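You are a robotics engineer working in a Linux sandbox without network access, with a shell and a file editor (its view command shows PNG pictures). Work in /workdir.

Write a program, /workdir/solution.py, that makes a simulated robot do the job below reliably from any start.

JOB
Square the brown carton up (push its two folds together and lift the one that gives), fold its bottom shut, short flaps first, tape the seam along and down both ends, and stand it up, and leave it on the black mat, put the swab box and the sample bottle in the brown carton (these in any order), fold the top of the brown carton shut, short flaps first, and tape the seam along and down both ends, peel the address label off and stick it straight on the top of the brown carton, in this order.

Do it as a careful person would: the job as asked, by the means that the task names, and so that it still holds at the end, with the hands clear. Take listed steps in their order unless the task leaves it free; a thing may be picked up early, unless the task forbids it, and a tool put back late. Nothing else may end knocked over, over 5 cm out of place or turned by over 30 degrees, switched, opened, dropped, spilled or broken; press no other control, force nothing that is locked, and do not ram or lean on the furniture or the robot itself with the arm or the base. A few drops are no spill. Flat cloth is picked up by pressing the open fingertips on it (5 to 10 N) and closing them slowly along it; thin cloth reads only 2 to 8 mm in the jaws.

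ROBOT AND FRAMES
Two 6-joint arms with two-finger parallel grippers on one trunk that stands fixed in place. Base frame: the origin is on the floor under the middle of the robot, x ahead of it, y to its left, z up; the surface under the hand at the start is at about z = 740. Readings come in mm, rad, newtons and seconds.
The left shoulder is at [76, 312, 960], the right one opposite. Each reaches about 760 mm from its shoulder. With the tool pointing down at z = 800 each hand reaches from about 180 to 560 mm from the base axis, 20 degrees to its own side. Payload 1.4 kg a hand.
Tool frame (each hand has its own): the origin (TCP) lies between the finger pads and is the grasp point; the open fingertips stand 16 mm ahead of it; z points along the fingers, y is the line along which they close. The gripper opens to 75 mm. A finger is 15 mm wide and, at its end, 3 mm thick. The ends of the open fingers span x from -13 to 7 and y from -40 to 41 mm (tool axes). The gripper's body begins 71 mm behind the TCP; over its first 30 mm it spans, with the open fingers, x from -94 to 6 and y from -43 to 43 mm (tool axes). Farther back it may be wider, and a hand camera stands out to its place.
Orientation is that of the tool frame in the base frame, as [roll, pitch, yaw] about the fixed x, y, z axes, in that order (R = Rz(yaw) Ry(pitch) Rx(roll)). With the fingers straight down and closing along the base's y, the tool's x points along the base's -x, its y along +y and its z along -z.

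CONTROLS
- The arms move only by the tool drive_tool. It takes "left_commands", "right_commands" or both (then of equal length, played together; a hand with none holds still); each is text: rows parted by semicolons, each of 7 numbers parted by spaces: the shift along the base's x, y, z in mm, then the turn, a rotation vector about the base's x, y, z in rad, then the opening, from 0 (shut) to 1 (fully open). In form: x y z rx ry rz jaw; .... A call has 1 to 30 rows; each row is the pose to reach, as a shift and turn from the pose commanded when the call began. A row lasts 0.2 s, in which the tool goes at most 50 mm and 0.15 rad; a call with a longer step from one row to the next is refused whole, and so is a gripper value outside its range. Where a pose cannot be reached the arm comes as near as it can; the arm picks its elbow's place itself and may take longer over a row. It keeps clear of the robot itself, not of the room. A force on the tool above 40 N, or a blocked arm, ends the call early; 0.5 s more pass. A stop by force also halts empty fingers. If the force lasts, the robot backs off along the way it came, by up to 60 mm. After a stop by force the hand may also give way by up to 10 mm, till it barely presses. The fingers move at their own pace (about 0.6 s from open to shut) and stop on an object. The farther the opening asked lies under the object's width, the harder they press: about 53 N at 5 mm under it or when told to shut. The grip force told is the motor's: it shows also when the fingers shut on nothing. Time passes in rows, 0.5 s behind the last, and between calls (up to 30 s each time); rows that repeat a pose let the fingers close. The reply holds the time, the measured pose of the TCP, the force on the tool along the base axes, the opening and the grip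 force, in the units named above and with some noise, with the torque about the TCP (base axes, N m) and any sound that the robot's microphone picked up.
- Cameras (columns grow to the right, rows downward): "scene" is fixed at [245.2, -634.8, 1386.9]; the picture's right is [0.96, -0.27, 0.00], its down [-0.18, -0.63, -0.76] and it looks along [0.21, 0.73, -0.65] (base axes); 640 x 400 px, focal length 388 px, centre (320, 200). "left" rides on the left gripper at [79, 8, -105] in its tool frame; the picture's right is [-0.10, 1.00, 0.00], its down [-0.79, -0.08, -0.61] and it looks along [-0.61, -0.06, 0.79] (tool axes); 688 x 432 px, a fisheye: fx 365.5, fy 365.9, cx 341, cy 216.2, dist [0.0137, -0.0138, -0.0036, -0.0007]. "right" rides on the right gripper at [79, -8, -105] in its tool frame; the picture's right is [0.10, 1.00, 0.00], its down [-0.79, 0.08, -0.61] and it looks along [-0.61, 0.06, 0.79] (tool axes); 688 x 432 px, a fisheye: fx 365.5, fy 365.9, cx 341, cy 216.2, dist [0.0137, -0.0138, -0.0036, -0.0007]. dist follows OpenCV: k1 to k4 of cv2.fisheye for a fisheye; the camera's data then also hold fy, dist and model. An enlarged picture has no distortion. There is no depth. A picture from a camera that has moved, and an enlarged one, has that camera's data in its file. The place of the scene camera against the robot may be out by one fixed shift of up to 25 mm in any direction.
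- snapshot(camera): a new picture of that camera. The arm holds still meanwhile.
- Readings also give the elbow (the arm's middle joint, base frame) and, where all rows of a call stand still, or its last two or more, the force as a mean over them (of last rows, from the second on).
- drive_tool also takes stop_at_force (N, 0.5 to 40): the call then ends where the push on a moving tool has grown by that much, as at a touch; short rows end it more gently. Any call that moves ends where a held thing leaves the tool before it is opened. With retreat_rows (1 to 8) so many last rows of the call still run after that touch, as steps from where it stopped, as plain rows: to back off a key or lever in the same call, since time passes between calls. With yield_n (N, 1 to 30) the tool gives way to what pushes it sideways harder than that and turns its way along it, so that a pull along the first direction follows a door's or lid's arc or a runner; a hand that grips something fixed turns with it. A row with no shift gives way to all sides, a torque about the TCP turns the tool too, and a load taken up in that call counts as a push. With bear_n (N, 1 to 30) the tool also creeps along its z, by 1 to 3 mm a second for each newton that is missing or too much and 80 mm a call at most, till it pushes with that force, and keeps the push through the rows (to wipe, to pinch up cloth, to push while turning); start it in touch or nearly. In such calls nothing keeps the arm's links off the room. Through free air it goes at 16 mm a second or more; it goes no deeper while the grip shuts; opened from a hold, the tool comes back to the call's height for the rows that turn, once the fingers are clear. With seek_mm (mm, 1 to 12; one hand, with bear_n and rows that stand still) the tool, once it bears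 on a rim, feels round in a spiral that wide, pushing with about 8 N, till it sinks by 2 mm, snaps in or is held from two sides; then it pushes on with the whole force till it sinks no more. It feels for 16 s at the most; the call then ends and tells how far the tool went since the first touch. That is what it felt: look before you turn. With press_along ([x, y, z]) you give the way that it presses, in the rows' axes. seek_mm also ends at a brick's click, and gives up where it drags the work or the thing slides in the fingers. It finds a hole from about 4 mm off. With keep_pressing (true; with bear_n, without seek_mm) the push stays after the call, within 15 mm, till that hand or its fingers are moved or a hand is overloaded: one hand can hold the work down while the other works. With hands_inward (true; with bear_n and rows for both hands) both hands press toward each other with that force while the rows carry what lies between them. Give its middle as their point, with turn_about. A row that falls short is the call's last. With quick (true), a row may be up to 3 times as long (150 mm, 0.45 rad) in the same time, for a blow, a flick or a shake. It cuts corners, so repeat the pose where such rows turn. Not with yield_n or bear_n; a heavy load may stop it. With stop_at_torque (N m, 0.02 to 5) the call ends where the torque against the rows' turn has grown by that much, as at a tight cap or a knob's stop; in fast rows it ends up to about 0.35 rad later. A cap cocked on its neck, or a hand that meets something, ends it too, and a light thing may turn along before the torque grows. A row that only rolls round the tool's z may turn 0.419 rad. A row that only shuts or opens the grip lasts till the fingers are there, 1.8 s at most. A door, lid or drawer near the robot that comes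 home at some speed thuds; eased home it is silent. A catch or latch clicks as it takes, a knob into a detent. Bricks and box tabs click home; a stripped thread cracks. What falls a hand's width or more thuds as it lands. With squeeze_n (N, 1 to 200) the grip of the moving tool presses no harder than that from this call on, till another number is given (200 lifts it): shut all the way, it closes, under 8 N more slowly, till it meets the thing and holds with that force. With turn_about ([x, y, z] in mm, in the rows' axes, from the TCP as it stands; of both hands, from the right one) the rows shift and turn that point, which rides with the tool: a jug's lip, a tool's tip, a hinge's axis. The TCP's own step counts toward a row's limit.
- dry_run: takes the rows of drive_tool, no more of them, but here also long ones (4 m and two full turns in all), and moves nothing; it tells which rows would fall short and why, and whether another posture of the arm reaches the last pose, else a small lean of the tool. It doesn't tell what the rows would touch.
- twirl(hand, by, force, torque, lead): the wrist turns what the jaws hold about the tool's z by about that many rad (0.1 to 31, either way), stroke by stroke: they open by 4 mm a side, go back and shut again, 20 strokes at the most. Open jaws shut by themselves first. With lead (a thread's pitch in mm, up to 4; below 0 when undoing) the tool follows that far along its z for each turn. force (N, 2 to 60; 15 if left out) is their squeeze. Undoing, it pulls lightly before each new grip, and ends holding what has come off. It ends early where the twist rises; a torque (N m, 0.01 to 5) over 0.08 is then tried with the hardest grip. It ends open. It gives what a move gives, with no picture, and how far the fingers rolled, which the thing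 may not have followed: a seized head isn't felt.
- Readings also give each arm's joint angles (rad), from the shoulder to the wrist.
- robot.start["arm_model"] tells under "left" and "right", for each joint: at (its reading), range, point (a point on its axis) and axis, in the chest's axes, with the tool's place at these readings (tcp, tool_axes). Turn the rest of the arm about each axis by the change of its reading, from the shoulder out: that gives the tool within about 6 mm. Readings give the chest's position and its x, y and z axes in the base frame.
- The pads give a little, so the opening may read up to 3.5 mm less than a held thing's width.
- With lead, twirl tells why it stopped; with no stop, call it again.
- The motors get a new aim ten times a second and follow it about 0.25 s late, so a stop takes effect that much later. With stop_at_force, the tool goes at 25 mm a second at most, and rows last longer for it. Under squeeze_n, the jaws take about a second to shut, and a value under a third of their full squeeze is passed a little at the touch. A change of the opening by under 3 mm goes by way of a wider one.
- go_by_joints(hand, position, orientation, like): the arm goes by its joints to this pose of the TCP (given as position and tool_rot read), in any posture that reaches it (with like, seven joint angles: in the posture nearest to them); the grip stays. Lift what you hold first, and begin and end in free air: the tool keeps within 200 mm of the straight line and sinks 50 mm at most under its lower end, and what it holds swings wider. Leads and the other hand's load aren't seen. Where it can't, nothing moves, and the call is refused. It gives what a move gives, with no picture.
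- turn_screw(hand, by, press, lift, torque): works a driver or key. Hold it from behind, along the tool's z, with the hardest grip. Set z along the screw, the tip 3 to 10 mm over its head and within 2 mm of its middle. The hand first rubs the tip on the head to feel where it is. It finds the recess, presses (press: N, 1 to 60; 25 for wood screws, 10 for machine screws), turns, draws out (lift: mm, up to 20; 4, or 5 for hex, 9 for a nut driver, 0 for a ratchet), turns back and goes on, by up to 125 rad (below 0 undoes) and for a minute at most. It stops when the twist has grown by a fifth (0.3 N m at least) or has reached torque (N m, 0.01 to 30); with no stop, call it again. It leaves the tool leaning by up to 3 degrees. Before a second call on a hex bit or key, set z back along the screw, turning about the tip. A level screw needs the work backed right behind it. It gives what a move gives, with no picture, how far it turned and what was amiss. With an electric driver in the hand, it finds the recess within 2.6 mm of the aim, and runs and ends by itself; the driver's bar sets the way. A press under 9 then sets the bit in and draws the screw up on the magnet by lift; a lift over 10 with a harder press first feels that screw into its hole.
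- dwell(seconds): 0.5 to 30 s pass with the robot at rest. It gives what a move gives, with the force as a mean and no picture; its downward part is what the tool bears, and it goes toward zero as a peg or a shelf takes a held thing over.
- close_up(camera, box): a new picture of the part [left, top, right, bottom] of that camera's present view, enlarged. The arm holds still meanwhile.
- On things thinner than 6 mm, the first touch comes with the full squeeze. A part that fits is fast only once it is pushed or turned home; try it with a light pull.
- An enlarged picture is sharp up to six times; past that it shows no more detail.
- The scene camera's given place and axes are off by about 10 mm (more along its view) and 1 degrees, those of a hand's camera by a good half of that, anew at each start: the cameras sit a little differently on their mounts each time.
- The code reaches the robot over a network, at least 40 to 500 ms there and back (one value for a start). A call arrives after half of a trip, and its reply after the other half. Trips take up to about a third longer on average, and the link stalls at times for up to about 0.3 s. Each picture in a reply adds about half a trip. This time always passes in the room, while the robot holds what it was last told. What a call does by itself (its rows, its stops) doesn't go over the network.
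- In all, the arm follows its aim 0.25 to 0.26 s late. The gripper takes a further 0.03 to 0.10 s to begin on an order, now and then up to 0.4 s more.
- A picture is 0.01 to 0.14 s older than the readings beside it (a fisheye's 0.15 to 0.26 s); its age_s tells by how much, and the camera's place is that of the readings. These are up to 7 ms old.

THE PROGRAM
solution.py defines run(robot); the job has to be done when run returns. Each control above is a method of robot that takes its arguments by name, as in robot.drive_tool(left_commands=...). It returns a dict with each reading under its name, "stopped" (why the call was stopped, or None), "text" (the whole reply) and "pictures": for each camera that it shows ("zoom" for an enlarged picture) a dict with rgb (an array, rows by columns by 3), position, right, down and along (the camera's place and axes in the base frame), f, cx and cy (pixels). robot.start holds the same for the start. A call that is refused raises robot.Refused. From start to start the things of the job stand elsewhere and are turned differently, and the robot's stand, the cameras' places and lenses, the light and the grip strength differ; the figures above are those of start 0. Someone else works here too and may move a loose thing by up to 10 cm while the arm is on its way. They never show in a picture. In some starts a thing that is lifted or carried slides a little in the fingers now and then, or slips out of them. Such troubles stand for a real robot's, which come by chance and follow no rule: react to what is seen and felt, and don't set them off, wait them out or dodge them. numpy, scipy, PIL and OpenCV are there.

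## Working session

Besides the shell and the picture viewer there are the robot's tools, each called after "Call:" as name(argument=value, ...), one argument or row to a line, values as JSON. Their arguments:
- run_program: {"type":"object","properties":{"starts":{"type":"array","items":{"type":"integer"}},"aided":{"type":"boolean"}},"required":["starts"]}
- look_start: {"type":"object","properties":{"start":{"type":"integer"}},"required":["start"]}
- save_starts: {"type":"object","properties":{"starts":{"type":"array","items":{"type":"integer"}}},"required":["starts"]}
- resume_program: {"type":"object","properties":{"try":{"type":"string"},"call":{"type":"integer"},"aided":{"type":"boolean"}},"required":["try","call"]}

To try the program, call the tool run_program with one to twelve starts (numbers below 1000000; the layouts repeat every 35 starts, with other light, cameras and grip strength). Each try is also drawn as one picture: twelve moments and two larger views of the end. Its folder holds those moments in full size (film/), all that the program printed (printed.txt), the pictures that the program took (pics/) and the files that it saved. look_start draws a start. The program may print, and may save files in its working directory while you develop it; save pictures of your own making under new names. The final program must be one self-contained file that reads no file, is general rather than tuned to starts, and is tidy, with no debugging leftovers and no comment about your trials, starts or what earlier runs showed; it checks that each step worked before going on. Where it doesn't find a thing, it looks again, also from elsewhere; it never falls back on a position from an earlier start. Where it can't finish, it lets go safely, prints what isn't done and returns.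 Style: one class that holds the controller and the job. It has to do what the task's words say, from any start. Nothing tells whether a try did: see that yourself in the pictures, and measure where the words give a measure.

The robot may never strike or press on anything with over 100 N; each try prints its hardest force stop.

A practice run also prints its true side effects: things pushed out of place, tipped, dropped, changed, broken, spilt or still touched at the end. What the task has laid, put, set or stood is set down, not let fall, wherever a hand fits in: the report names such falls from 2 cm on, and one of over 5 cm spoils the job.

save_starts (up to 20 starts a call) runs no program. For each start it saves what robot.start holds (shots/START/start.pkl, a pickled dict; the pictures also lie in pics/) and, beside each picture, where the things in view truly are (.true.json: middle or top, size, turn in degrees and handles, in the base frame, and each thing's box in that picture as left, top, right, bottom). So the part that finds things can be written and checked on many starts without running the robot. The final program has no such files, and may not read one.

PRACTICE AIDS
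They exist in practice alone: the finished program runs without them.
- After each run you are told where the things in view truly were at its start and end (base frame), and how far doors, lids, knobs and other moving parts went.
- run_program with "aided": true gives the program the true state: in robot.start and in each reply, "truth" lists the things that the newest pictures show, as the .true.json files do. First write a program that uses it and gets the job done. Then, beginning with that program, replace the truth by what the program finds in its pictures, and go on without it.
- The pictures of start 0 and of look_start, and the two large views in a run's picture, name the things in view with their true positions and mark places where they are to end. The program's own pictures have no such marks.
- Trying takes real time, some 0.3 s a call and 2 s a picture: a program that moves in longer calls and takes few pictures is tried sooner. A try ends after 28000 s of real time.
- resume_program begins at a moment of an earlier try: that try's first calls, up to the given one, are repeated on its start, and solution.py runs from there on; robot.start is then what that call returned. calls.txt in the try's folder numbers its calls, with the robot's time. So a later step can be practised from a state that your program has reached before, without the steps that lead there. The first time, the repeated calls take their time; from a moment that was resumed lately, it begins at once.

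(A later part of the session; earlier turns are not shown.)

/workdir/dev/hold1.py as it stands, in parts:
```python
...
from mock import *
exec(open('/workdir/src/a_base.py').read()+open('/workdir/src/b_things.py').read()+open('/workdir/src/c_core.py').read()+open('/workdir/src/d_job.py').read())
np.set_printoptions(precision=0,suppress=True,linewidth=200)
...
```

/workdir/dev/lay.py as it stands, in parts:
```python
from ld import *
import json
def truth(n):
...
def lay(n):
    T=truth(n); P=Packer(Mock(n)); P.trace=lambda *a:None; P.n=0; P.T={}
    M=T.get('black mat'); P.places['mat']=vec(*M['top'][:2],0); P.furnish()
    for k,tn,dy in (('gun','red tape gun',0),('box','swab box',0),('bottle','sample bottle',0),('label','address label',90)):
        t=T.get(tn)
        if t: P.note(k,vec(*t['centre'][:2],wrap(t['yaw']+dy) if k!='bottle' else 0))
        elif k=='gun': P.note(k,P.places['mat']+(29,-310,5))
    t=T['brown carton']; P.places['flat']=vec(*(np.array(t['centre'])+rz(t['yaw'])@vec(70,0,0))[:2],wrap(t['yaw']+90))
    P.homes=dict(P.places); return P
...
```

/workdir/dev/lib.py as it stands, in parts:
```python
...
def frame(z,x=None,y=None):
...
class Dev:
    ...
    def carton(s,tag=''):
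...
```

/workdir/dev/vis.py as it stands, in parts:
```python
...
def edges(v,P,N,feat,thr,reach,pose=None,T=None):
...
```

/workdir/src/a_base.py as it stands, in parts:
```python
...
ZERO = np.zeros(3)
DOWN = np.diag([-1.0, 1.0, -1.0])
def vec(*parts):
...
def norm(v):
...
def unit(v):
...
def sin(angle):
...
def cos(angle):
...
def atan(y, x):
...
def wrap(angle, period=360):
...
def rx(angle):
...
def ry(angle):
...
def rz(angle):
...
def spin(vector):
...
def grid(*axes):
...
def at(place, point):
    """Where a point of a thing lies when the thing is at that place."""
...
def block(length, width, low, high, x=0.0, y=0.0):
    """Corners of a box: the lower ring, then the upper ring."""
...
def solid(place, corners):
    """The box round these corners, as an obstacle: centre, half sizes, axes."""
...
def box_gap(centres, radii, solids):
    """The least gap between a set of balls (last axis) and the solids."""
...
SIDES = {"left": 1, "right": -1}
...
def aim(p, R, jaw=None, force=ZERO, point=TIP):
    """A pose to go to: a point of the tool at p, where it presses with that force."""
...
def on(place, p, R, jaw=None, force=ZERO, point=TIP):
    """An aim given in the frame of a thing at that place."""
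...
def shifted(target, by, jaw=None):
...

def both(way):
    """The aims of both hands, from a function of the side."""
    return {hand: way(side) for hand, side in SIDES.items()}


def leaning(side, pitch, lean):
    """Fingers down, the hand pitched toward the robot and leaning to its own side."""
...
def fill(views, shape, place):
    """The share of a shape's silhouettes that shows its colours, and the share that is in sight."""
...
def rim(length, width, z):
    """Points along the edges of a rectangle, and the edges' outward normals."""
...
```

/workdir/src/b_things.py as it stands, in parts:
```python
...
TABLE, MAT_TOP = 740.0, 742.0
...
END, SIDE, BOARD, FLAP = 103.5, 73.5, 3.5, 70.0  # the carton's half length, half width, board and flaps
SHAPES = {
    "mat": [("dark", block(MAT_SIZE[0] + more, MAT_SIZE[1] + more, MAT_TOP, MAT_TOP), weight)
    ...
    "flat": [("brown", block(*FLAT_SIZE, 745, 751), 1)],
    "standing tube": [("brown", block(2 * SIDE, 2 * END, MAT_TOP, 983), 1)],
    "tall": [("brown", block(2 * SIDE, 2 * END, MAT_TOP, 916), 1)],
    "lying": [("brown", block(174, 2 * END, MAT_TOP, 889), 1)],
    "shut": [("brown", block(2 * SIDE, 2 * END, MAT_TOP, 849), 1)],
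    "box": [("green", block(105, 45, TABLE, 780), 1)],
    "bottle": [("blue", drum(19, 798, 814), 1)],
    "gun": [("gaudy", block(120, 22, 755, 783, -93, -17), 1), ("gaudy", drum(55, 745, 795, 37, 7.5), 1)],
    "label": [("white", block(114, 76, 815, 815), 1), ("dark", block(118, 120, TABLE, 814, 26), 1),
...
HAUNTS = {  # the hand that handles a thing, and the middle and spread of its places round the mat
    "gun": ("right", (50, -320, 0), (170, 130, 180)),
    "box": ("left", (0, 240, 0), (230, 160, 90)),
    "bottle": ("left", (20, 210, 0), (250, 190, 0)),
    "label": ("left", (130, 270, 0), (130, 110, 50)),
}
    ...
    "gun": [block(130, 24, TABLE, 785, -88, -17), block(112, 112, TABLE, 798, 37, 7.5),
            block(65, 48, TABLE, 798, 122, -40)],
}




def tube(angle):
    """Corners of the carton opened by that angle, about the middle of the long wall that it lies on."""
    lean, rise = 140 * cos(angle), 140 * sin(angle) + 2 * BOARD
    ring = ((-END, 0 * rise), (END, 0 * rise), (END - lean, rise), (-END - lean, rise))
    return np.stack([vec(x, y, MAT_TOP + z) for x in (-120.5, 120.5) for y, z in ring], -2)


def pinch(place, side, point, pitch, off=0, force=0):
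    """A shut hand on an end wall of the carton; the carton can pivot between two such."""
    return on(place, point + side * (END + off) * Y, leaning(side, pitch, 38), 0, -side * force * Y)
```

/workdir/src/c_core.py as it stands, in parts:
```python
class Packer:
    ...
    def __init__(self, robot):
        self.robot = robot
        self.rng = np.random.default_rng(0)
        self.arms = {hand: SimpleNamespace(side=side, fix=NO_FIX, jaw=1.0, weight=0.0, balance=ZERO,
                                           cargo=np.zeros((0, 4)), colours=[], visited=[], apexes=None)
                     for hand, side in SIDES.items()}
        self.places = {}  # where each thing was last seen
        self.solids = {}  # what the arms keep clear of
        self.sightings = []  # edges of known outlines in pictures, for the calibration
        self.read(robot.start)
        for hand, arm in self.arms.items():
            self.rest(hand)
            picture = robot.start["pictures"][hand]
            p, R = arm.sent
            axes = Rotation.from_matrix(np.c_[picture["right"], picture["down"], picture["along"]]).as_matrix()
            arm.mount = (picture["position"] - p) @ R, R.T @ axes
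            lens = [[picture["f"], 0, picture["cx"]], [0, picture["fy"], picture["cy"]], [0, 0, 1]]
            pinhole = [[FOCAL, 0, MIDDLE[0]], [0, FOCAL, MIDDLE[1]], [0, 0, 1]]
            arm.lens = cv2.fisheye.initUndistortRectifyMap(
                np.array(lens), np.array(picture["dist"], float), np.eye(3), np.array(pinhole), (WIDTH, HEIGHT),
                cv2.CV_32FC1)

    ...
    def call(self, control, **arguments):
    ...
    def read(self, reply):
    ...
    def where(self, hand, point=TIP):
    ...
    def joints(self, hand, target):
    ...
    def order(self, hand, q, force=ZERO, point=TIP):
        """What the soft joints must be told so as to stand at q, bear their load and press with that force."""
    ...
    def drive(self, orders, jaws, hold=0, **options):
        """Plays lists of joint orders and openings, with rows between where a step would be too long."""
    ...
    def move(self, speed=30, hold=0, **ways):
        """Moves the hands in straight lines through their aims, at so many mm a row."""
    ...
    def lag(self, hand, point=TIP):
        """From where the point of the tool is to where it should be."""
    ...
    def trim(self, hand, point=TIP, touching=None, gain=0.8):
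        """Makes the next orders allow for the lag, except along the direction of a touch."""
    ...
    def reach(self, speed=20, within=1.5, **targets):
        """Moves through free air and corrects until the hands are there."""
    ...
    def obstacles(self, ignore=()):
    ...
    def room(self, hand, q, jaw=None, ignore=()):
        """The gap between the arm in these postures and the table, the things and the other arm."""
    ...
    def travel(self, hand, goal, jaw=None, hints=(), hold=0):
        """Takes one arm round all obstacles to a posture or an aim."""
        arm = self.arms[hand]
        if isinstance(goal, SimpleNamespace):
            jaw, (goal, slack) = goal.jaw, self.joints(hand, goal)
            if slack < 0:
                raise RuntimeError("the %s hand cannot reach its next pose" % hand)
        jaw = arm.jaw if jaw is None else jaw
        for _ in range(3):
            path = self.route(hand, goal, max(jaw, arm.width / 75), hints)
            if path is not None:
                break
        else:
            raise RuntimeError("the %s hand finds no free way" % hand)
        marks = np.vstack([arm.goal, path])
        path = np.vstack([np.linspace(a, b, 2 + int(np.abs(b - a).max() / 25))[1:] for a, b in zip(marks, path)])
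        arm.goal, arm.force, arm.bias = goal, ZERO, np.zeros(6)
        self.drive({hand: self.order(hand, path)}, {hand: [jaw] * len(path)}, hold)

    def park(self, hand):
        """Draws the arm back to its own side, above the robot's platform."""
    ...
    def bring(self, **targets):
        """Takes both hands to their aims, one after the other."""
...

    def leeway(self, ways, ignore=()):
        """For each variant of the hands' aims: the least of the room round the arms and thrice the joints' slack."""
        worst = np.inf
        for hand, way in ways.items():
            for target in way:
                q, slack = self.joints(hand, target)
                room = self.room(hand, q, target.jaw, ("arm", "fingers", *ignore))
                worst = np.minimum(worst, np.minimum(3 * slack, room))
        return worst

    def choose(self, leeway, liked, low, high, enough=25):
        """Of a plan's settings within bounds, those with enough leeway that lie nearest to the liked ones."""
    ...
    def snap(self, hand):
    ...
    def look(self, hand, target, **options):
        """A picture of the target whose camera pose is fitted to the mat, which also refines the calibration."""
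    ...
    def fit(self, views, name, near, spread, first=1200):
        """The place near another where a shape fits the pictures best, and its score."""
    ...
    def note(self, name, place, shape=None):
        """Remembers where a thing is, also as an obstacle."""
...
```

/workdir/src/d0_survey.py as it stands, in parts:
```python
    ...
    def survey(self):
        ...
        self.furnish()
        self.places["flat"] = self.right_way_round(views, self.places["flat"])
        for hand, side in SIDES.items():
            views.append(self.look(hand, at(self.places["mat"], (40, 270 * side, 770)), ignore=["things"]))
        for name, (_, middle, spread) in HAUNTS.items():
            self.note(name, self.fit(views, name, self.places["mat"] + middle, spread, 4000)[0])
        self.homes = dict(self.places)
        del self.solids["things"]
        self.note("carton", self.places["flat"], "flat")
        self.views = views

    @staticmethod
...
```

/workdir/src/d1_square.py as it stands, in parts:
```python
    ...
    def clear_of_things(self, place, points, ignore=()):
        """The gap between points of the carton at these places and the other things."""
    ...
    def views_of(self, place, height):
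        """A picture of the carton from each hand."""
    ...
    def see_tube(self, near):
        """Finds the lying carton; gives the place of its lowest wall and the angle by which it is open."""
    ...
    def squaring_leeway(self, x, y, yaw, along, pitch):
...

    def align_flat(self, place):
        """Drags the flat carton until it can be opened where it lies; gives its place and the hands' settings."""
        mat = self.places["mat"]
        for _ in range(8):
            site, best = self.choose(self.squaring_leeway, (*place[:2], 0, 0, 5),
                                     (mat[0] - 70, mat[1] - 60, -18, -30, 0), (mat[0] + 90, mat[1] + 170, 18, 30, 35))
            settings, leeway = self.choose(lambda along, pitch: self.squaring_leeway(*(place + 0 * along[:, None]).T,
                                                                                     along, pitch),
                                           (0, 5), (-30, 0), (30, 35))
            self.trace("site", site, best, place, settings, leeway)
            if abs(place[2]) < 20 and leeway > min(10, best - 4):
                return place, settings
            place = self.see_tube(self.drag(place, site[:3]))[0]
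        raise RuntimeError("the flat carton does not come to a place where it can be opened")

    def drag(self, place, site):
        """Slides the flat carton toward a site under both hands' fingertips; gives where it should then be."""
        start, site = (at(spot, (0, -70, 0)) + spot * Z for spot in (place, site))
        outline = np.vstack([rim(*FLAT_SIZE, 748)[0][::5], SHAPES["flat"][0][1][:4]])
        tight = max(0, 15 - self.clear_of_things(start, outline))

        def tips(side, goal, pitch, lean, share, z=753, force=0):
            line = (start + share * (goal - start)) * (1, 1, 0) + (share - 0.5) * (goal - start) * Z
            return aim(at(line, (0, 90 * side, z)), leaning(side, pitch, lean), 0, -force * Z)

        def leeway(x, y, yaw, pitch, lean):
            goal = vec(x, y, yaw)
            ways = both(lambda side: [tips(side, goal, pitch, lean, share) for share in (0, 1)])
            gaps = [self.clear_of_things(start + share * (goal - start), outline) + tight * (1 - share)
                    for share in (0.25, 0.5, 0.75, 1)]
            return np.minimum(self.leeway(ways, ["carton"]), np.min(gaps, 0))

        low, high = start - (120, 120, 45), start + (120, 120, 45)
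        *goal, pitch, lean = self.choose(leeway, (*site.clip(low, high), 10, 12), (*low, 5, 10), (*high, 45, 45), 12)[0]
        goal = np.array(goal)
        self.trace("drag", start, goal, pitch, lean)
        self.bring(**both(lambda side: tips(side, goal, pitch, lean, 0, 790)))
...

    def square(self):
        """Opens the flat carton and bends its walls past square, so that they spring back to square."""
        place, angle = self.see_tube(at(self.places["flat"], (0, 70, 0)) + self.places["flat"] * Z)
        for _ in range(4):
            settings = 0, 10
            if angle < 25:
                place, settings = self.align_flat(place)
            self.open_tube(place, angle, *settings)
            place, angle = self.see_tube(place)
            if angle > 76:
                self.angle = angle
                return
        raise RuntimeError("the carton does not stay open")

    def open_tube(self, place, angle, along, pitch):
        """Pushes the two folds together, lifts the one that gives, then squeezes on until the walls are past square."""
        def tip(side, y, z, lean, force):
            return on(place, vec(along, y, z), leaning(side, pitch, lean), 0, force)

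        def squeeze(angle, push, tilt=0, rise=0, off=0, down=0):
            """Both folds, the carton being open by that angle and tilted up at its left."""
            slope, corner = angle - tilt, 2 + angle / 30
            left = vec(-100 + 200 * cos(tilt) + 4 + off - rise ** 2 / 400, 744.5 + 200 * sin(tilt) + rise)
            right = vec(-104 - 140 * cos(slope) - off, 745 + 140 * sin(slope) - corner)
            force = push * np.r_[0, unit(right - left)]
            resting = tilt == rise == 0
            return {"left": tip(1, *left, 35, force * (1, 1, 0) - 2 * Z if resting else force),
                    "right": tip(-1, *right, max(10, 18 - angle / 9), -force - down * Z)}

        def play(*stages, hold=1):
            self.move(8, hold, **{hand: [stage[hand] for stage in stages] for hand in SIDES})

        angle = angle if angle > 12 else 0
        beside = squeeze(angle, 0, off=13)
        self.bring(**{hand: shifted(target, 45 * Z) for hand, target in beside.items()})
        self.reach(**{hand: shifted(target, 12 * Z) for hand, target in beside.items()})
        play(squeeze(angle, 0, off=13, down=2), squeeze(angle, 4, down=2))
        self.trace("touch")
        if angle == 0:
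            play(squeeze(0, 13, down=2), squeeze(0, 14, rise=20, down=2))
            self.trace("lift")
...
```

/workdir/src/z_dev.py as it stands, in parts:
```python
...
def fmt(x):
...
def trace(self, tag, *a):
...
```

```bash
cd /workdir; python3 - <<'E'
import re
s=open('src/d1_square.py').read()
a=s.index('    def align_flat'); b=s.index('    def drag')
s=s[:a]+'''    def align_flat(self, place):
        """Drags the flat carton until it can be opened where it lies; gives its place and the hands' settings."""
        mat = self.places["mat"]
        for drags in range(10):
            settings, leeway = self.choose(lambda along, pitch: self.squaring_leeway(*(place + 0 * along[:, None]).T,
                                                                                     along, pitch),
                                           (0, 5), (-30, 0), (30, 35))
            if abs(place[2]) < 20 and leeway > 12:
                return place, settings
            site, best = self.choose(self.squaring_leeway, (*place[:2], 0, 0, 5),
                                     (mat[0] - 70, mat[1] - 60, -18, -30, 0), (mat[0] + 90, mat[1] + 170, 18, 30, 35))
            self.trace("site", site, best, place, settings, leeway)
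            if abs(place[2]) < 20 and leeway > best - 4 - 1.5 * drags:
                return place, settings
            place = self.see_tube(self.drag(place, site[:3]))[0]
        raise RuntimeError("the flat carton does not come to a place where it can be opened")

'''+s[b:]
a=s.index('    def square(self)')
s=s[:a]+'''    def square(self):
        """Opens the flat carton and bends its walls past square, so that they spring back to square."""
        place, angle = self.see_tube(self.places["carton"])
        for push in (30, 32, 33, 34):
            if angle > 78:
                return
            settings = 0, 10
            if angle < 25:
                place, settings = self.align_flat(place)
            self.open_tube(place, angle if angle > 12 else 0, push, *settings)
            place, angle = self.see_tube(place)
        if angle <= 78:
            raise RuntimeError("the carton does not stay open")

    def open_tube(self, place, angle, push, along, pitch):
        """Pushes the two folds together, lifts the one that gives, then squeezes on until the walls are past square."""
        def tip(side, y, z, lean, force):
            return on(place, vec(along, y, z), leaning(side, pitch, lean), 0, force)

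        def squeeze(angle, push, tilt=0, rise=0, off=0, down=0):
            """Both folds, the carton being open by that angle and tilted up at its left."""
            slope, corner = angle - tilt, 2 + angle / 30
            left = vec(-100 + 200 * cos(tilt) + 4 + off - rise ** 2 / 400, 744.5 + 200 * sin(tilt) + rise)
            right = vec(-104 - 140 * cos(slope) - off, 745 + 140 * sin(slope) - corner)
            force = push * np.r_[0, unit(right - left)]
            resting = tilt == rise == 0
            return {"left": tip(1, *left, 35, force * (1, 1, 0) - 2 * Z if resting else force),
                    "right": tip(-1, *right, max(10, 18 - angle / 9), -force - down * Z)}

        def arc(*angles):
            return [squeeze(angle, np.interp(angle, (30, 50, 70, 90), (14, 8.5, 6.5, 5))) for angle in angles]

        def play(*stages, hold=1):
            """Gives the distance between the fingertips."""
            self.move(8, hold, **{hand: [stage[hand] for stage in stages] for hand in SIDES})
            return norm(self.where("left") - self.where("right"))

        beside = squeeze(angle, 0, off=13)
        self.bring(**{hand: shifted(target, 45 * Z) for hand, target in beside.items()})
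        self.reach(**{hand: shifted(target, 12 * Z) for hand, target in beside.items()})
        shut = play(squeeze(angle, 0, off=13, down=2), squeeze(angle, 6, down=2))
        self.trace("touch", shut)
        if angle == 0:
            play(squeeze(0, 13, down=2), squeeze(0, 14, rise=20, down=2), squeeze(0, push - 2, rise=22, down=2), hold=3)
            self.trace("lift")
            play(squeeze(0, push, rise=40, down=2), hold=8)
            self.trace("lift")
            span = play(squeeze(0, 17, rise=50, down=2), squeeze(10, 16, rise=25), squeeze(20, 15), *arc(30, 40, 50))
            self.trace("rock", span)
            if span > shut - 13:
                play(*arc(35, 20), squeeze(8, 8), squeeze(0, 3), squeeze(0, 0, off=13))
                return
        for step in range(max(70, int(angle) // 20 * 20 + 30), 111, 20):
            play(*arc(step - 10, step))
            self.trace("arc", step)
        play(squeeze(122, 6, 8), squeeze(134, 6, 16), hold=18)
        self.trace("over")
        play(squeeze(122, 3, 8), squeeze(110, 2), squeeze(98, 1), squeeze(86, 0), squeeze(84, 0, off=12))
        self.trace("off")

'''
open('src/d1_square.py','w').write(s)
s=open('src/d0_survey.py').read()
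s=s.replace('''        self.note("carton", self.places["flat"], "flat")
''','''        self.note("carton", self.places["flat"], "flat")
        self.places["carton"] = at(self.places["flat"], 70 * Y) + self.places["flat"] * Z
''')
open('src/d0_survey.py','w').write(s)

s=open('src/b_things.py').read()
s=s.replace('''    "shut": [("brown", block(2 * SIDE, 2 * END, MAT_TOP, 849), 1)],
''','''    "shut": [("brown", block(2 * SIDE, 2 * END, MAT_TOP, 849), 1)],
    "tall roofed": [("brown", roofed(916), 1)],
    "roofed": [("brown", roofed(849), 1)],
''')
s=s.replace('''SHAPES = {''','''

def roofed(top):
    """Corners of the carton with its long flaps sprung half open."""
    ring = ((-SIDE, MAT_TOP), (SIDE, MAT_TOP), (SIDE, top), (16, top + 40), (-16, top + 40), (-SIDE, top))
    return np.array([(x, y, z) for y in (-END, END) for x, z in ring])


SHAPES = {''',1)
s=s.replace('''            block(65, 48, TABLE, 798, 122, -40)],
}



''','''            block(65, 48, TABLE, 798, 122, -40)],
}
BALLS = {  # balls that fill the things that are carried
    "gun": np.array([(x, -17, 769, 17) for x in range(-140, -30, 20)] + [(105, -30, 769, 22)]
                    + [(37 + 30 * cos(a), 7.5 + 30 * sin(a), 769, 30) for a in range(0, 360, 45)]
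                    + [(141, -50, z, 12.5) for z in (754, 769, 784)] + [(125, -30, z, 7) for z in (749, 769, 789)]),
    "box": grid((-32, 0, 32), [0], [760], [29]),
    "bottle": grid([0], [0], (764, 792), [28]),
    "label": grid((-25, 5, 37), (-18, 18), [812], [22]),
}
GRIPS = {  # the fingers' opening before the grip, their squeeze, and the width that they then read
    "gun": (0.7, 200, 20), "box": (1, 25, 44), "bottle": (1, 25, 37),
}
BY_THE_BUTT = vec(-75, -17, 766), DOWN  # the two grips on the gun's handle
BY_THE_NECK = vec(-52, -17, 766), rz(180) @ DOWN
GUN_WEIGHT, GUN_BALANCE = 4.3, vec(10, -5, 769)
ROLLER, ROLLER_RADIUS = (vec(141, -50, 769) - BY_THE_NECK[0]) @ BY_THE_NECK[1], 12.5  # in the tool's frame

''')
open('src/b_things.py','w').write(s)

s=open('src/a_base.py').read()
s=s.replace('''def both(way):''','''def pressing(target, force):
    return aim(target.p, target.R, target.jaw, force, target.point)


def over(target, side, height, jaw=None):
    """The aim drawn back along the fingers; far from the shoulder, the hand also leans back toward it."""
    out = (target.p - vec(60, 300 * side, 0)) * (1, 1, 0)
    R = spin(np.cross(unit(out), Z) * height * np.clip((norm(out)[..., None] - 330) / 1000, 0, 0.2)) @ target.R
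    return aim(target.p - height * R[..., 2], R, target.jaw if jaw is None else jaw, ZERO, target.point)


def both(way):''')
open('src/a_base.py','w').write(s)

s=open('src/c_core.py').read()
s=s.replace('''    def leeway(self, ways, ignore=()):''','''    def leeway(self, ways, ignore=(), other_arm=False):''')
s=s.replace('''room = self.room(hand, q, target.jaw, ("arm", "fingers", *ignore))''','''room = self.room(hand, q, target.jaw, ["fingers", *ignore] + ["arm"] * (not other_arm))''')
s=s.replace('''cargo=np.zeros((0, 4)), colours''','''held=None, cargo=np.zeros((0, 4)), colours''')
s=s.replace('''        self.drive({hand: self.order(hand, path)}, {hand: [jaw] * len(path)}, hold)
''','''        self.drive({hand: self.order(hand, path)}, {hand: [jaw] * len(path)}, hold)
        return marks
''')
open('src/c_core.py','w').write(s)
E
cat > src/d2_pick.py <<'E'
    # ------------------------------------------------------------------------- picking and placing

    def locate(self, hand, name):
        """Finds a thing anew in the hand's view, or else from elsewhere; tells whether the hand is still over it."""
        before, view = self.places[name], self.snap(hand)
        turn = min(HAUNTS[name][2][2], 90)
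        for count, spread in enumerate((130, 150, 300, 450)):
            place = max((self.fit([view], name, before, (far, far, turn * far / spread), 2000) for far in (25, spread)),
                        key=lambda found: found[1])[0]
            right, seen = fill([view], SHAPES[name][:2], place)
            self.trace("locate " + name, [view], name, place, place - before, right, seen)
            if right > 0.6 and seen > 0.3:
                self.note(name, place)
                return count == 0 and (np.abs(place - before) < (20, 20, 12)).all()
            view = self.look(hand, at(before, 770 * Z), novelty=25)
        raise RuntimeError("the %s is not in sight" % name)

    def pick(self, hand, name, plan):
        """Picks a thing up; the plan gives the TCP and the tool's axes in the thing's frame."""
        opening, squeeze, width = GRIPS[name]
        for _ in range(6):
            point, R = plan()

            def grasp(height):
                return over(on(self.places[name], point, R, opening, point=ZERO), SIDES[hand], height)

            self.travel(hand, grasp(100), hold=1)
            if not self.locate(hand, name):
                continue
            self.reach(within=3, **{hand: grasp(45)})
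            if not self.locate(hand, name):
                continue
            self.reach(12, 2, **{hand: grasp(0)})
            found = self.grip(hand, 0, squeeze)
            self.trace("grip " + name, found)
            if abs(found - width) < 6:
                self.take(hand, name, point, R)
                self.move(12, **{hand: shifted(grasp(0), 35 * Z, 0)})
                return
            self.grip(hand, opening)
            self.move(**{hand: grasp(60)})
        raise RuntimeError("the %s cannot be gripped" % name)

    def take(self, hand, name, point, R):
        """From now on the thing counts as a part of the hand."""
        arm = self.arms[hand]
        arm.held, arm.cargo = (name, point, R), np.c_[(BALLS[name][:, :3] - point) @ R, BALLS[name][:, 3]]
        arm.weight, arm.balance = GUN_WEIGHT * (name == "gun"), (GUN_BALANCE - point) @ R
        if name != "label":
            del self.solids[name]

    def release(self, hand, jaw):
        arm = self.arms[hand]
        arm.held, arm.cargo, arm.weight = None, np.zeros((0, 4)), 0
        self.drive({hand: [self.order(hand, arm.goal)]}, {hand: [arm.jaw]}, 1)
        self.grip(hand, jaw)

    def put(self, hand, place):
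        """Sets what the hand holds down on the table."""
        name, point, R = self.arms[hand].held
        target = on(place, point, R, point=ZERO)
        self.travel(hand, shifted(target, 35 * Z))
        self.reach(within=4, **{hand: shifted(target, 16 * Z)})
        self.move(6, 1, **{hand: shifted(target, -2 * Z)})
        self.release(hand, GRIPS[name][0])
        self.move(20, **{hand: [shifted(target, 30 * Z), over(target, SIDES[hand], 70)]})
        self.note(name, place)
        self.trace("put " + name, place)

    def grasp_leeway(self, hand, name, place, point, R):
        grasp = on(place, point, R, GRIPS[name][0], point=ZERO)
        return self.leeway({hand: [grasp, shifted(grasp, 35 * Z), over(grasp, SIDES[hand], 100)]}, [name])

    def free_spot(self, name, place):
        """The gap that a thing at these places has to all else, and to the table's edges."""
        mat, balls = self.places["mat"], BALLS[name]
        gap = box_gap(at(place[..., None, :], balls[:, :3]), balls[:, 3], self.obstacles([name]))
        return np.minimum(gap, np.minimum(place[..., 0] - mat[0] + 125, mat[1] + 345 - place[..., 1]))

    def plan_stage(self, grips):
        """A spot near the gun's own where the right hand can take it in these ways, out of the carton's way."""
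        mat, home = self.places["mat"], self.homes["gun"]
        way = np.linspace(self.places["carton"], self.taping_site(), 3)
        self.solids["site"] = [solid(place, block(250, 215, TABLE, 790)) for place in way]

        def leeway(x, y, yaw):
            place = vec(x, y, yaw)
            return np.min([self.free_spot("gun", place)]
                          + [self.grasp_leeway("right", "gun", place, *grip) for grip in grips], 0)

        plans = [self.choose(leeway, (*home[:2], 60 * way), (mat[0] - 90, mat[1] - 480, 80 * way - 45),
                             (mat[0] + 190, mat[1] - 200, 80 * way + 45), 22) for way in (1, -1)]
        del self.solids["site"]
        self.trace("plan", *plans)
        return max(plans, key=lambda plan: min(plan[1], 20))[0]

    def butt_grip(self):
        """The grip on the gun's butt, pitched as far as the arm needs in order to reach the gun's own place."""
        def grip(pitch):
            return BY_THE_BUTT[0], leaning(-1, pitch, 0)

        return grip(self.choose(lambda pitch: self.grasp_leeway("right", "gun", self.homes["gun"], *grip(pitch)),
                                [0], [0], [30], 15)[0][0])

    def stage_gun(self):
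        """Turns the gun round on the table, so that the hand can take it by the neck."""
        def plan():
            self.homes["gun"] = self.places["gun"]
            return self.butt_grip()

        self.pick("right", "gun", plan)
        self.homes["gun"] = self.places["gun"]
        self.stage = self.plan_stage([self.arms["right"].held[1:], BY_THE_NECK])
        self.put("right", self.stage)

    def return_gun(self):
        self.pick("right", "gun", self.butt_grip)
        self.put("right", self.homes["gun"])
        self.locate("right", "gun")
        if (np.abs(self.places["gun"] - self.homes["gun"]) > (25, 25, 18)).any():
            raise RuntimeError("the tape gun is not back in its place")

E
cat > src/d3_carry.py <<'E'
    # ------------------------------------------------------------------------- moving the carton

    def see_carton(self, *shapes):
        """Finds the carton in a picture from each hand; tells which of these shapes it has."""
        near = self.places["carton"]
        views = self.views_of(near, 830)
        fits = {shape: self.fit(views, shape, near, (120, 120, 35)) for shape in shapes}
        shape = max(fits, key=lambda name: fits[name][1])
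        self.note("carton", fits[shape][0], shape)
        self.trace("see " + shape, views, shape, fits[shape][0], [fit[1] / 1000 for fit in fits.values()],
                   fill(views, SHAPES[shape], fits[shape][0]))
        return shape

    def site_leeway(self, site):
        return self.clear_of_things(site, rim(2 * SIDE, 2 * END, 770)[0][::3])

    def taping_site(self):
        """The free place on the mat that suits the arms best for taping."""
        low, high = self.places["mat"][:2] - (60, 85), self.places["mat"][:2] + (66, 75)
        x, y = self.choose(lambda x, y: self.site_leeway(vec(x, y, 6)), np.clip((460, -75), low, high), low, high)[0]
        return vec(x, y, np.interp(x, (400, 460), (3, 8)))

    def carry(self, grip, site, lift, rest):
        """Pinches the end walls at the grip and carries that to the site; lifted, the carton swings round under it."""
        place, low = self.places["carton"], grip[2]
        start = at(place, grip * X) + place * Z
        stages = ((0, low + 45, 0, 22, 0), (0, low, 0, 16, 0), (0, low, 0, 0, 0), (0, low, 0, 0, 9),
                  (0.3, (low + lift) / 2, 0.2, 0, 9), (0.7, lift, 0.45, 0, 9), (1, lift, 1, 0, 9), (1, rest - 3, 1, 0, 9),
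                  (1, rest, 1, 0, 0), (1, rest, 1, 20, 0), (1, rest + 45, 1, 26, 0))

        def ways(first, last):
            return both(lambda side: [pinch(start + share * (site - start), side, z * Z, first + turn * (last - first),
                                            off, force) for share, z, turn, off, force in stages])

        pitches, leeway = self.choose(lambda *pitches: self.leeway(ways(*pitches), ["carton"]),
                                      (45, -15) if lift > low else (15, 15), (5, -15), (50, 35), 18)
        self.trace("plan", site, pitches, leeway)
        way = ways(*pitches)

        def play(speed, first, last):
            self.move(speed, 2, **{hand: way[hand][first:last] for hand in SIDES})
            self.trace("carry", last)
            return norm(self.where("left") - self.where("right")) - 2 * END

        self.bring(**{hand: way[hand][0] for hand in SIDES})
        self.reach(within=3, **{hand: way[hand][1] for hand in SIDES})
        if abs(play(6, 2, 4)) < 15:
            play(12, 4, 7)
            play(7, 7, 8)
            play(9, 8, None)
            self.places["carton"] = site
        else:
            self.move(9, **{hand: way[hand][1::-1] for hand in SIDES})
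        self.solids["carton"] = [solid(self.places["carton"], block(200, 2 * END, TABLE, rest + 90))]

    def stand(self):
        """Stands the lying tube on its top flaps, at the taping site."""
        for _ in range(4):
            self.carry(vec(-36, 0, 815.5), self.taping_site(), 930, 899)
            if self.see_carton("standing tube", "lying tube") == "standing tube":
                return
        raise RuntimeError("the carton does not stand")

    def slide(self, site, shape):
        """Slides the standing carton to a site."""
        for _ in range(4):
            if (np.abs(self.places["carton"] - site) < (16, 16, 5)).all():
                return
            self.carry(vec(0, 0, 825 if shape != "shut" else 815), site, 825, 825)
            self.see_carton(shape)
        raise RuntimeError("the carton does not come to its place")

    def turn_over(self):
        """Turns the carton over toward the far side, in two quarters, and stands it where it is to be filled."""
        site = self.loading_site()
        for _ in range(4):
            self.carry(vec(-40, 0, 856), (self.places["carton"] + site) / 2 + 10 * X, 917, 855)
            if self.see_carton("tall", "lying") == "lying":
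                break
        else:
            raise RuntimeError("the carton does not tip over")
        for _ in range(4):
            self.carry(vec(-3, 0, 813), site, 874, 832)
            if self.see_carton("tall", "lying") == "tall":
                return
        raise RuntimeError("the carton does not stand up")

E
cat > src/d4_fold.py <<'E'
    # ------------------------------------------------------------------------- folding

    def fold(self, flaps, goal, stride, most):
        """Bends a flap inward under each hand's tips, the two in step; gives the angles that they came to.

        A flap is its hinge, its outward direction and the hand's axes as a function of the angle.
        """
        place = self.places["carton"]

        def tips(angle, forces, off=0):
            aims = {}
            for hand, (hinge, out, axes) in flaps.items():
                along, normal = Z * cos(angle) - out * sin(angle), Z * sin(angle) + out * cos(angle)
                aims[hand] = on(place, hinge + 54 * along + (4 + off) * normal, axes(angle), 0, -forces[hand] * normal)
            return aims

        def bent(hand):
            hinge, out, _ = flaps[hand]
            lever = (self.where(hand) - at(place, hinge)) @ rz(place[2])
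            return wrap(atan(-lever @ out, lever[2]) - 86) + 90

        forces = dict.fromkeys(SIDES, 0)
        self.bring(**{hand: shifted(target, 45 * Z) for hand, target in tips(0, forces, 22).items()})
        self.reach(within=3, **tips(0, forces, 18))
        angle, history = 0, []
        for _ in range(30):
            self.move(7, 1, **tips(angle, {hand: 2 + force for hand, force in forces.items()}))
            reached = np.array([bent(hand) for hand in SIDES])
            self.trace("fold", angle, reached, list(forces.values()))
            history.append(reached.min())
            stalled = len(history) > 4 and max(forces.values()) >= most and history[-1] < history[-3] + 2
            if reached.min() > goal - 3 or stalled:
                break
            forces = {hand: np.clip(forces[hand] + 0.15 * (angle - now), -2, most) for hand, now in zip(SIDES, reached)}
            angle = min(goal, reached.min() + stride)
        self.call("dwell", seconds=7)
        self.trace("dwelt")
        last, rise = tips(angle, dict.fromkeys(SIDES, 0)), 85 - 54 * cos(angle)
        self.move(12, **{hand: [shifted(target, 10 * Z), shifted(target, rise * Z)] for hand, target in last.items()})
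        self.trace("folded")
        return reached

    def fold_short(self, top):
        """Bends the short flaps so far in that they spring back to level."""
        place = self.places["carton"]

        def axes(side, pitch):
            return lambda angle: leaning(side, pitch, np.interp(angle, (0, 90, 135, 165), (50, 25, 15, 5)))

        def leeway(pitch):
            return self.leeway(both(lambda side: [
                on(place, vec(-35, side * y, top + z), axes(side, pitch)(angle), 0)
                for angle, y, z in ((0, 127, 95), (90, 48, 0), (150, 72, -50), (150, 72, 80))]), ["carton"])

        pitch = self.choose(leeway, [8], [5], [22], 12)[0][0]
        flaps = both(lambda side: (vec(1.4 * pitch - 45, 101.5 * side, top - 4.5), side * Y, axes(side, pitch)))
        self.trace("plan", pitch, leeway(np.array([pitch])))
        if self.fold(flaps, 152, 28, 5).min() < 125:
            raise RuntimeError("the short flaps do not bend in")

    def fold_long(self, top):
        """Folds the long flaps down on the short ones; let go, they spring half open."""
        flaps = {"left": (vec(-71.5, 0, top - 1.5), -X, lambda angle: leaning(1, 45, 25)),
                 "right": (vec(71.5, 0, top - 1.5), X, lambda angle: leaning(-1, 15, 38))}
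        if self.fold(flaps, 90, 14, 12).min() < 78:
            raise RuntimeError("the long flaps do not go down")

E
cat > src/d5_tape.py <<'E'
    # ------------------------------------------------------------------------- taping

    def roller(self, y, z, slant, force=ZERO):
        """The gun's roller over the carton's seam; at a slant of 90 the gun hangs straight down."""
        return on(self.places["carton"], vec(0, y, z), rx(90 - slant) @ leaning(-1, 90, 0), None, force, ROLLER)

    def roll(self, y, z, slant, press=ZERO, pull=ZERO, speed=7):
        """Moves the roller while it presses on the carton and pulls at the tape; gives what was heard."""
        heard = self.move(speed, 1, right=self.roller(y, z, slant, press + pull))
        self.trace("roll", y, z, slant, self.lag("right", ROLLER), heard)
        self.trim("right", ROLLER, rz(self.places["carton"][2]) @ unit(press), 0.6)
        return heard

    def hold_down(self, target, hints=()):
        """Presses the left hand's tips on the carton; gives the way by which it came."""
        way = self.travel("left", shifted(target, 65 * Z), hints=hints)
        self.reach(within=3, left=shifted(target, 55 * Z))
        self.move(8, 2, left=[target, pressing(target, -22 * Z)])
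        self.trace("hold", self.lag("left"))
        return way

    def tape(self, top):
        """Runs one strip up the right end, along the seam and down the left end, and cuts it."""
        self.pick("right", "gun", lambda: BY_THE_NECK)
        self.travel("right", self.roller(-END - 45, top - 50, 62))
        hold = on(self.places["carton"], top * Z, rz(-90) @ leaning(1, 45, 0), 0.9)
        self.hold_down(hold)
        self.tape_up(top)
        self.move(12, left=[hold, shifted(hold, 30 * Z)])
        self.travel("left", vec(25, -15, 105, 78, 0, 0), 0)
        slant = self.tape_along(top)
        self.tape_down(top, slant)
        self.put("right", self.stage)

    def tape_up(self, top):
        """Sticks the tape to the right end, rolls up it, and lifts the roller over the edge onto the seam."""
        wall, level = -END - ROLLER_RADIUS, top + ROLLER_RADIUS
        for _ in range(2):
            self.roll(wall - 20, top - 56, 62, speed=15)
        for force in (5.5, 7, 8.5):
            self.roll(wall, top - 56, 62, force * Y, speed=5)
            if "rip" in self.roll(wall, top - 36, 62, force * Y, Z, 5):
                break
        else:
            raise RuntimeError("the tape does not stick")
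        self.roll(wall, top - 13, 62, 5.5 * Y, 1.5 * Z, 5)
        self.roll(wall - 2, top, 62, pull=2 * Z, speed=5)
        self.roll(wall, level + 10, 62, pull=2 * Z)
        self.roll(14 - END, level + 10, 62, pull=2 * Y)
        self.roll(16 - END, level, 62, -5 * Z, 1.5 * Y, 5)
        if "rip" not in self.roll(45 - END, level, 62, -6.5 * Z, 2 * Y):
            raise RuntimeError("the tape does not follow the roller")

    def tape_along(self, top):
        """Rolls along the seam and past the far edge; gives the slant for the way down."""
        level = top + ROLLER_RADIUS
        slants = np.arange(170, 134, -5.0)
        slack = np.min([self.joints("right", self.roller(END + 15, z, slants))[1] for z in (level, top - 70)], 0)
        slant = slants[np.argmax(np.minimum(slack, 7))]
        for y, now in zip(np.linspace(75 - END, END - 12, 5), (75, 90, 105, 120, 130)):
            heard = self.roll(y, level, now, -6.5 * Z, 2 * Y, 10)
        if "rip" not in heard:
            raise RuntimeError("the tape does not follow the roller")
        self.roll(END - 10, level + 3, 135, pull=Y)
        self.roll(END + 20, level + 3, 140, pull=2 * Y)
        self.roll(END + 20, top - 10, slant, pull=-2 * Z)
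        return slant

    def tape_down(self, top, slant):
        """Rolls down the left end while the left arm reaches over the right one and holds the carton; then cuts."""
        place, wall = self.places["carton"], END + ROLLER_RADIUS

        def hold(x, y, heading, pitch, roll):
            return on(place, vec(x, y, top), rz(heading) @ leaning(1, pitch, 0) @ rz(roll), 0)

        def leeway(*settings):
            return self.leeway({"left": [hold(*settings), shifted(hold(*settings), 65 * Z)]}, ["carton"], True)

        settings, gap = self.choose(leeway, (0, 0, -40, 35, 0), (-30, -60, -90, 10, -90), (30, 40, 10, 45, 90), 35)
        self.trace("plan", slant, settings, gap)
        arch = [(a, *rest, 0, 0) for a in (25, -15, -45) for rest in ((-25, 75, 45), (-5, 50, 45), (15, 40, 55))]
        way = self.hold_down(hold(*settings), arch)
        for depth in (13, 28, 45):
            self.roll(wall, top - depth, slant, -5.5 * Y, -2 * Z, 5)
        self.roll(wall + 8, top - 50, slant, pull=-Z, speed=5)
        self.roll(wall + 8, top - 64, slant, pull=-2 * Z, speed=5)
        self.move(12, left=[hold(*settings), shifted(hold(*settings), 65 * Z)])
        self.travel("left", way[0], hints=[*way, *arch])
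        for now in range(int(slant) - 20, 99, -10):
            if "snap" in self.roll(wall + 12, top - 60, now):
                break
        self.roll(wall + 50, top - 50, now, speed=15)
        self.roll(wall + 50, top + 45, now, speed=25)

E
cat > src/d6_load.py <<'E'
    # ------------------------------------------------------------------------- filling

    @staticmethod
    def stowing(name, place, pitch, low, high):
        """The way of the left hand with a thing, from above the carton's flaps down to its floor."""
        if name == "box":
            stages = ((6, 985, high), (14, 890, (low + high) / 2), (22, 830, low), (22, 791, low))
            return [on(place, vec(x, 0, z + 0.1 * low), ry(-tilt) @ rz(-90) @ leaning(1, pitch, 0), point=ZERO)
                    for x, z, tilt in stages]
        stages = ((-20, 1005, high), (-28, 915, (pitch + high) / 2), (-35, 870, pitch), (-35, 820, pitch))
        return [on(place, vec(x, 0, z), leaning(1, tilt, 0), point=ZERO) for x, z, tilt in stages]

    def stowing_leeway(self, name, *settings):
        return 3 * np.min([self.joints("left", target)[1] for target in self.stowing(name, *settings)], 0)

    def loading_site(self):
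        """The free place on the mat, nearest to the taping site, where the left hand reaches down into the carton."""
        mat = self.places["mat"]

        def leeway(x, y, yaw):
            site = vec(x, y, yaw)
            return np.min([self.site_leeway(site) - 5, self.stowing_leeway("box", site, 0, 14, 32),
                           self.stowing_leeway("bottle", site, 10, 0, 32)], 0)

        site, leeway = self.choose(leeway, self.places["carton"], (max(mat[0] - 68, 340), mat[1] - 85, -12),
                                   (mat[0] + 66, mat[1] + 88, 8))
        self.trace("plan", site, leeway)
        return site

    def plan_grip(self, name, steepest):
        """The left hand's grip on the box or the bottle: its heading, pitch and lean, and its leeway."""
        place = self.places[name]
        toward = wrap(atan(place[1] - 300, place[0] - 60) - place[2])

        def leeway(heading, pitch, lean):
            return self.grasp_leeway("left", name, place, HANDLES[name], rz(heading) @ leaning(1, pitch, lean))

        if name == "bottle":
            return self.choose(leeway, (toward, 10, 0), (toward - 100, 0, 0), (toward + 100, steepest, 0), 15)
        plans = [self.choose(leeway, (heading, 0, 0), (heading, 0, -15), (heading, steepest, 15), 15)
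                 for heading in sorted((0, 180), key=lambda heading: abs(wrap(heading - toward)))]
        return max(plans, key=lambda plan: min(plan[1], 14))

    def stow(self, name):
        """Puts a thing into the carton; one that stands too far off for an upright grip is first brought nearer."""
        def plan():
            settings, leeway = self.plan_grip(name, 12)
            if leeway < 5:
                settings, leeway = self.plan_grip(name, 60)
            self.trace("plan", settings, leeway)
            self.pitch = settings[1]
            return HANDLES[name], rz(settings[0]) @ leaning(1, *settings[1:])

        for _ in range(3):
            self.pick("left", name, plan)
            if self.pitch <= 12:
                break
            self.put("left", self.near_spot())
        else:
            raise RuntimeError("the %s does not come within reach" % name)
        place = self.places["carton"]
        tilts, leeway = self.choose(lambda *tilts: self.stowing_leeway(name, place, self.pitch, *tilts),
                                    (9, 20), (8, 10), (20, 40))
        self.trace("plan", tilts, leeway)
        way = self.stowing(name, place, self.pitch, *tilts)
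        self.travel("left", way[0])
        for target in way[:3]:
            self.reach(15, 3, left=target)
            self.trace("stow")
        self.move(6, 2, left=way[3])
        self.trace("down", self.lag("left"))
        self.release("left", 0.72 if name == "box" else 0.66)
        self.move(15, 1, left=way[2::-1])
        self.trace("out")

    def near_spot(self):
        """A free spot for what the left hand holds, where it can be taken again with an upright grip."""
        mat, (name, point, R) = self.places["mat"], self.arms["left"].held
        upright = rz(atan(R[1, 1], R[0, 1]) - 90) @ leaning(1, 8, 0)

        def leeway(x, y, yaw):
            place = vec(x, y, yaw)
            return np.min([self.free_spot(name, place) - 10]
                          + [self.grasp_leeway("left", name, place, point, axes) for axes in (R, upright)], 0)

        spot, leeway = self.choose(leeway, (430, mat[1] + 280, 0), (280, mat[1] + 150, -180), (520, mat[1] + 340, 180))
        self.trace("plan", spot, leeway)
        return spot

    def fill_carton(self):
        self.park("right")
        for name in ("box", "bottle"):
            self.stow(name)

E
cat > src/d9_work.py <<'E'
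    def fold_bottom(self):
        self.fold_short(916)
        self.see_carton("standing tube")
        self.fold_long(916)
        self.see_carton("tall roofed", "standing tube")

    def tape_bottom(self):
        self.tape(916)
        self.see_carton("tall", "tall roofed")

    def fold_top(self):
        self.see_carton("tall")
        self.slide(self.taping_site(), "tall")
        self.fold_short(848)
        self.see_carton("tall")
        self.fold_long(848)
        self.see_carton("roofed", "tall")

    def tape_top(self):
        self.tape(848)
        self.see_carton("shut", "roofed")

    def steps(self):
        return [("survey the table", self.survey), ("square the carton up", self.square),
                ("lay the tape gun ready", self.stage_gun), ("stand the carton on end", self.stand),
                ("fold the bottom", self.fold_bottom), ("tape the bottom", self.tape_bottom),
                ("stand the carton up", self.turn_over), ("fill the carton", self.fill_carton),
                ("fold the top", self.fold_top), ("tape the top", self.tape_top),
                ("put the tape gun back", self.return_gun)]

E
python3 - <<'E'
s=open('/workdir/src/b_things.py').read()
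s=s.replace('''    "standing tube":''','''    "lying tube": [("brown", block(241, 2 * END, MAT_TOP, 889), 1)],
    "standing tube":''')
s=s.replace('''BY_THE_BUTT =''','''HANDLES = {"box": 779 * Z, "bottle": 812 * Z}  # where the TCP is in the grip
BY_THE_BUTT =''')
open('/workdir/src/b_things.py','w').write(s)
s=open('/workdir/dev/lay.py').read()
s=s.replace("t=T['brown carton']; P","t=T.get('brown carton') or dict(centre=[M['top'][0]-5,M['top'][1]+70,0],yaw=-90); P")
open('/workdir/dev/lay.py','w').write(s)
E
cat > dev/p1.py <<'E'
from lay import *
for n in (map(int,sys.argv[1:]) if sys.argv[1:] else range(35)):
    P=lay(n); m=P.places['mat']; o=[]; P.trace=lambda tag,*a:o.append(fmt(a))
    P.note('carton',m+(0,20,0),'lying tube'); site=P.taping_site()
    g=P.butt_grip(); pit=atan(g[1][0,2],-g[1][2,2]); st=P.plan_stage([g,BY_THE_NECK]); P.note('gun',st); P.note('carton',site,'tall')
    ls=P.loading_site(); P.note('carton',ls,'tall'); G=[]
    for k in('box','bottle'):
        if k not in P.places: continue
        s,l=P.plan_grip(k,12)
        if l<5: s,l=P.plan_grip(k,60)
        G.append(fmt((s[1],s[2],l)))
    print(n,fmt(m[:2]),'site',fmt(site),'pit',fmt(pit),'stage',o[0],'load',o[1],*G)
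E
cd dev; time python3 p1.py
```

```text
0 (435 -50) site (460 -75 8) pit 0.0 stage (((419 -304 53) 21) ((532 -345 -65) 23)) load ((439 -33 7) 25) (4 2.6 9) (10 0.0 50)
1 (435 -50) site (460 -75 8) pit 0.0 stage (((419 -304 53) 21) ((532 -345 -65) 23)) load ((439 -33 7) 25) (4 -15 14) (10 0.0 47)
2 (485 0.0) site (460 -75 8) pit 0.0 stage (((395 -294 50) 10) ((612 -322 -61) 17)) load ((439 -33 7) 25) (0.0 -0.0 50) (10 0.0 28)
3 (385 0.0) site (451 -75 7) pit 0.0 stage (((509 -327 82) 14) ((339 -252 -43) 18)) load ((438 -34 7) 25) (0.0 -0.0 21) (8 0.0 11)
4 (435 -50) site (460 -75 8) pit 0.0 stage (((431 -304 54) 21) ((533 -350 -66) 22)) load ((439 -33 7) 25) (1.9 -9 15) (10 0.0 49)
5 (435 -50) site (460 -75 8) pit 0.0 stage (((376 -310 50) 22) ((532 -347 -65) 23)) load ((439 -33 7) 25) (0.0 -9 -13) (10 0.0 50)
6 (335 0.0) site (401 -75 3) pit 0.0 stage (((517 -351 50) 14) ((456 -326 -59) 14)) load ((401 -66 2.8) 25) (0.0 -0.0 26) (10 0.0 29)
7 (385 0.0) site (451 -75 7) pit 0.0 stage (((508 -327 82) 14) ((556 -326 -60) 14)) load ((438 -34 7) 25) (0.0 -0.0 48) (10 0.0 30)
8 (435 0.0) site (460 -75 8) pit 0.0 stage (((560 -321 85) 19) ((609 -323 -62) 16)) load ((438 -34 6) 25) (0.0 -9 -15) (10 0.0 47)
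9 (435 -50) site (460 -75 8) pit 0.0 stage (((419 -304 53) 21) ((532 -345 -65) 23)) load ((439 -33 7) 25) (0.7 0.9 10) (10 0.0 50)
10 (485 0.0) site (460 -75 8) pit 0.0 stage (((409 -293 51) 9) ((612 -323 -62) 17)) load ((439 -33 7) 25) (7 -15 12) (10 0.0 50)
11 (485 -50) site (460 -75 8) pit 0.0 stage (((512 -299 57) 22) ((578 -340 -65) 23)) load ((439 -33 7) 25) (16 -3 5) (10 0.0 47)
12 (485 -100) site (460 -99 8) pit 0.0 stage (((512 -353 54) 22) ((589 -391 -70) 22)) load ((484 -12 -9) 22) (0.0 14 5) (10 0.0 18)
13 (435 -50) site (460 -75 8) pit 0.0 stage (((419 -304 53) 21) ((532 -345 -65) 23)) load ((439 -33 7) 25) (2.8 -10 15) (10 0.0 34)
14 (385 -50) site (451 -75 7) pit 0.0 stage (((509 -356 86) 22) ((486 -361 -66) 23)) load ((438 -34 6) 25) (23 6 15) (10 0.0 42)
15 (485 0.0) site (460 -75 8) pit 0.0 stage (((395 -294 51) 9) ((612 -322 -61) 17)) load ((439 -33 7) 25) (5 -4 7) (10 0.0 50)
16 (535 -150) site (475 -77 8) pit 0.0 stage (((561 -405 52) 22) ((493 -434 -114) 22)) load ((467 -62 -12) -50) (6 0.1 15) (46 0.0 15)
17 (435 0.0) site (460 -75 8) pit 0.0 stage (((560 -321 85) 19) ((609 -323 -62) 16)) load ((438 -34 6) 25) (0.0 -0.0 46) (9 0.0 15)
18 (335 -50) site (401 -75 3) pit 0.0 stage (((358 -302 54) 22) ((428 -344 -63) 23)) load ((401 -54 3) 25) (0.0 -0.0 23) (10 0.0 30)
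19 (485 -100) site (460 -75 8) pit 0.0 stage (((513 -355 52) 22) ((588 -385 -70) 22)) load ((440 -32 7) 25) (0.0 9 -16) (10 0.0 35)
20 (435 -50) site (460 -75 8) pit 0.0 stage (((427 -303 54) 22) ((532 -350 -65) 22)) load ((439 -33 7) 25) (0.0 -0.0 18) (10 0.0 25)
21 (435 50) site (460 -35 8) pit 0.0 stage (((561 -274 84) 17) ((363 -213 -36) 16)) load ((452 -20 8) 25) (5 15 7) (10 0.0 34)
22 (385 0.0) site (451 -75 7) pit 0.0 stage (((509 -327 82) 14) ((339 -252 -43) 18)) load ((438 -34 7) 25) (0.0 -0.0 26) (10 0.0 30)
23 (435 -50) site (460 -75 8) pit 0.0 stage (((422 -304 53) 22) ((533 -351 -66) 23)) load ((439 -33 7) 25) (0.0 9 -5) (10 0.0 50)
24 (385 50) site (451 -35 7) pit 0.0 stage (((506 -281 80) 11) ((575 -278 -55) 15)) load ((448 -24 7) 25) (0.0 -9 -13) (10 0.0 42)
25 (485 -150) site (460 -75 8) pit 0.0 stage (((510 -405 52) 22) ((473 -430 -118) 22)) load ((417 -62 -1.3) 25) (0.0 0.0 20) (55 0.0 4)
26 (335 -50) site (401 -75 3) pit 0.0 stage (((359 -302 54) 22) ((428 -344 -63) 23)) load ((401 -54 2.9) 25) (0.0 -9 6) (10 0.0 30)
27 (435 -50) site (460 -75 8) pit 0.0 stage (((419 -304 53) 21) ((532 -347 -65) 23)) load ((439 -33 7) 25) (0.3 9 -7) (10 0.0 50)
28 (435 50) site (460 -35 8) pit 0.0 stage (((559 -274 84) 18) ((608 -276 -56) 16)) load ((452 -20 8) 25) (0.0 -0.0 31) (8 0.0 9)
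29 (385 -50) site (451 -75 7) pit 0.0 stage (((327 -312 46) 23) ((488 -363 -67) 23)) load ((438 -34 6) 25) (6 -15 9) (10 0.0 44)
30 (435 -50) site (460 -75 8) pit 0.0 stage (((419 -304 53) 21) ((532 -345 -65) 23)) load ((439 -33 7) 25) (4 10 2.2) (10 0.0 44)
31 (335 50) site (401 -35 3) pit 0.0 stage (((456 -284 78) 8) ((427 -280 -52) 16)) load ((401 -27 3.0) 25) (5 9 -10) (10 0.0 30)
32 (485 0.0) site (460 -75 8) pit 0.0 stage (((395 -294 50) 10) ((612 -322 -61) 17)) load ((439 -33 7) 25) (0.0 -0.0 30) (41 0.0 -2.5)
33 (485 -100) site (460 -75 8) pit 0.0 stage (((513 -355 52) 22) ((588 -385 -70) 22)) load ((439 -33 7) 25) (5 2.6 14) (10 0.0 50)
34 (485 50) site (460 -35 8) pit 0.0 stage (((398 -249 56) 3) ((606 -277 -56) 16)) load ((451 -21 8) 25) (6 -15 15) (10 0.0 50)
real	1m33.883s
user	1m33.653s
sys	0m0.212s
```

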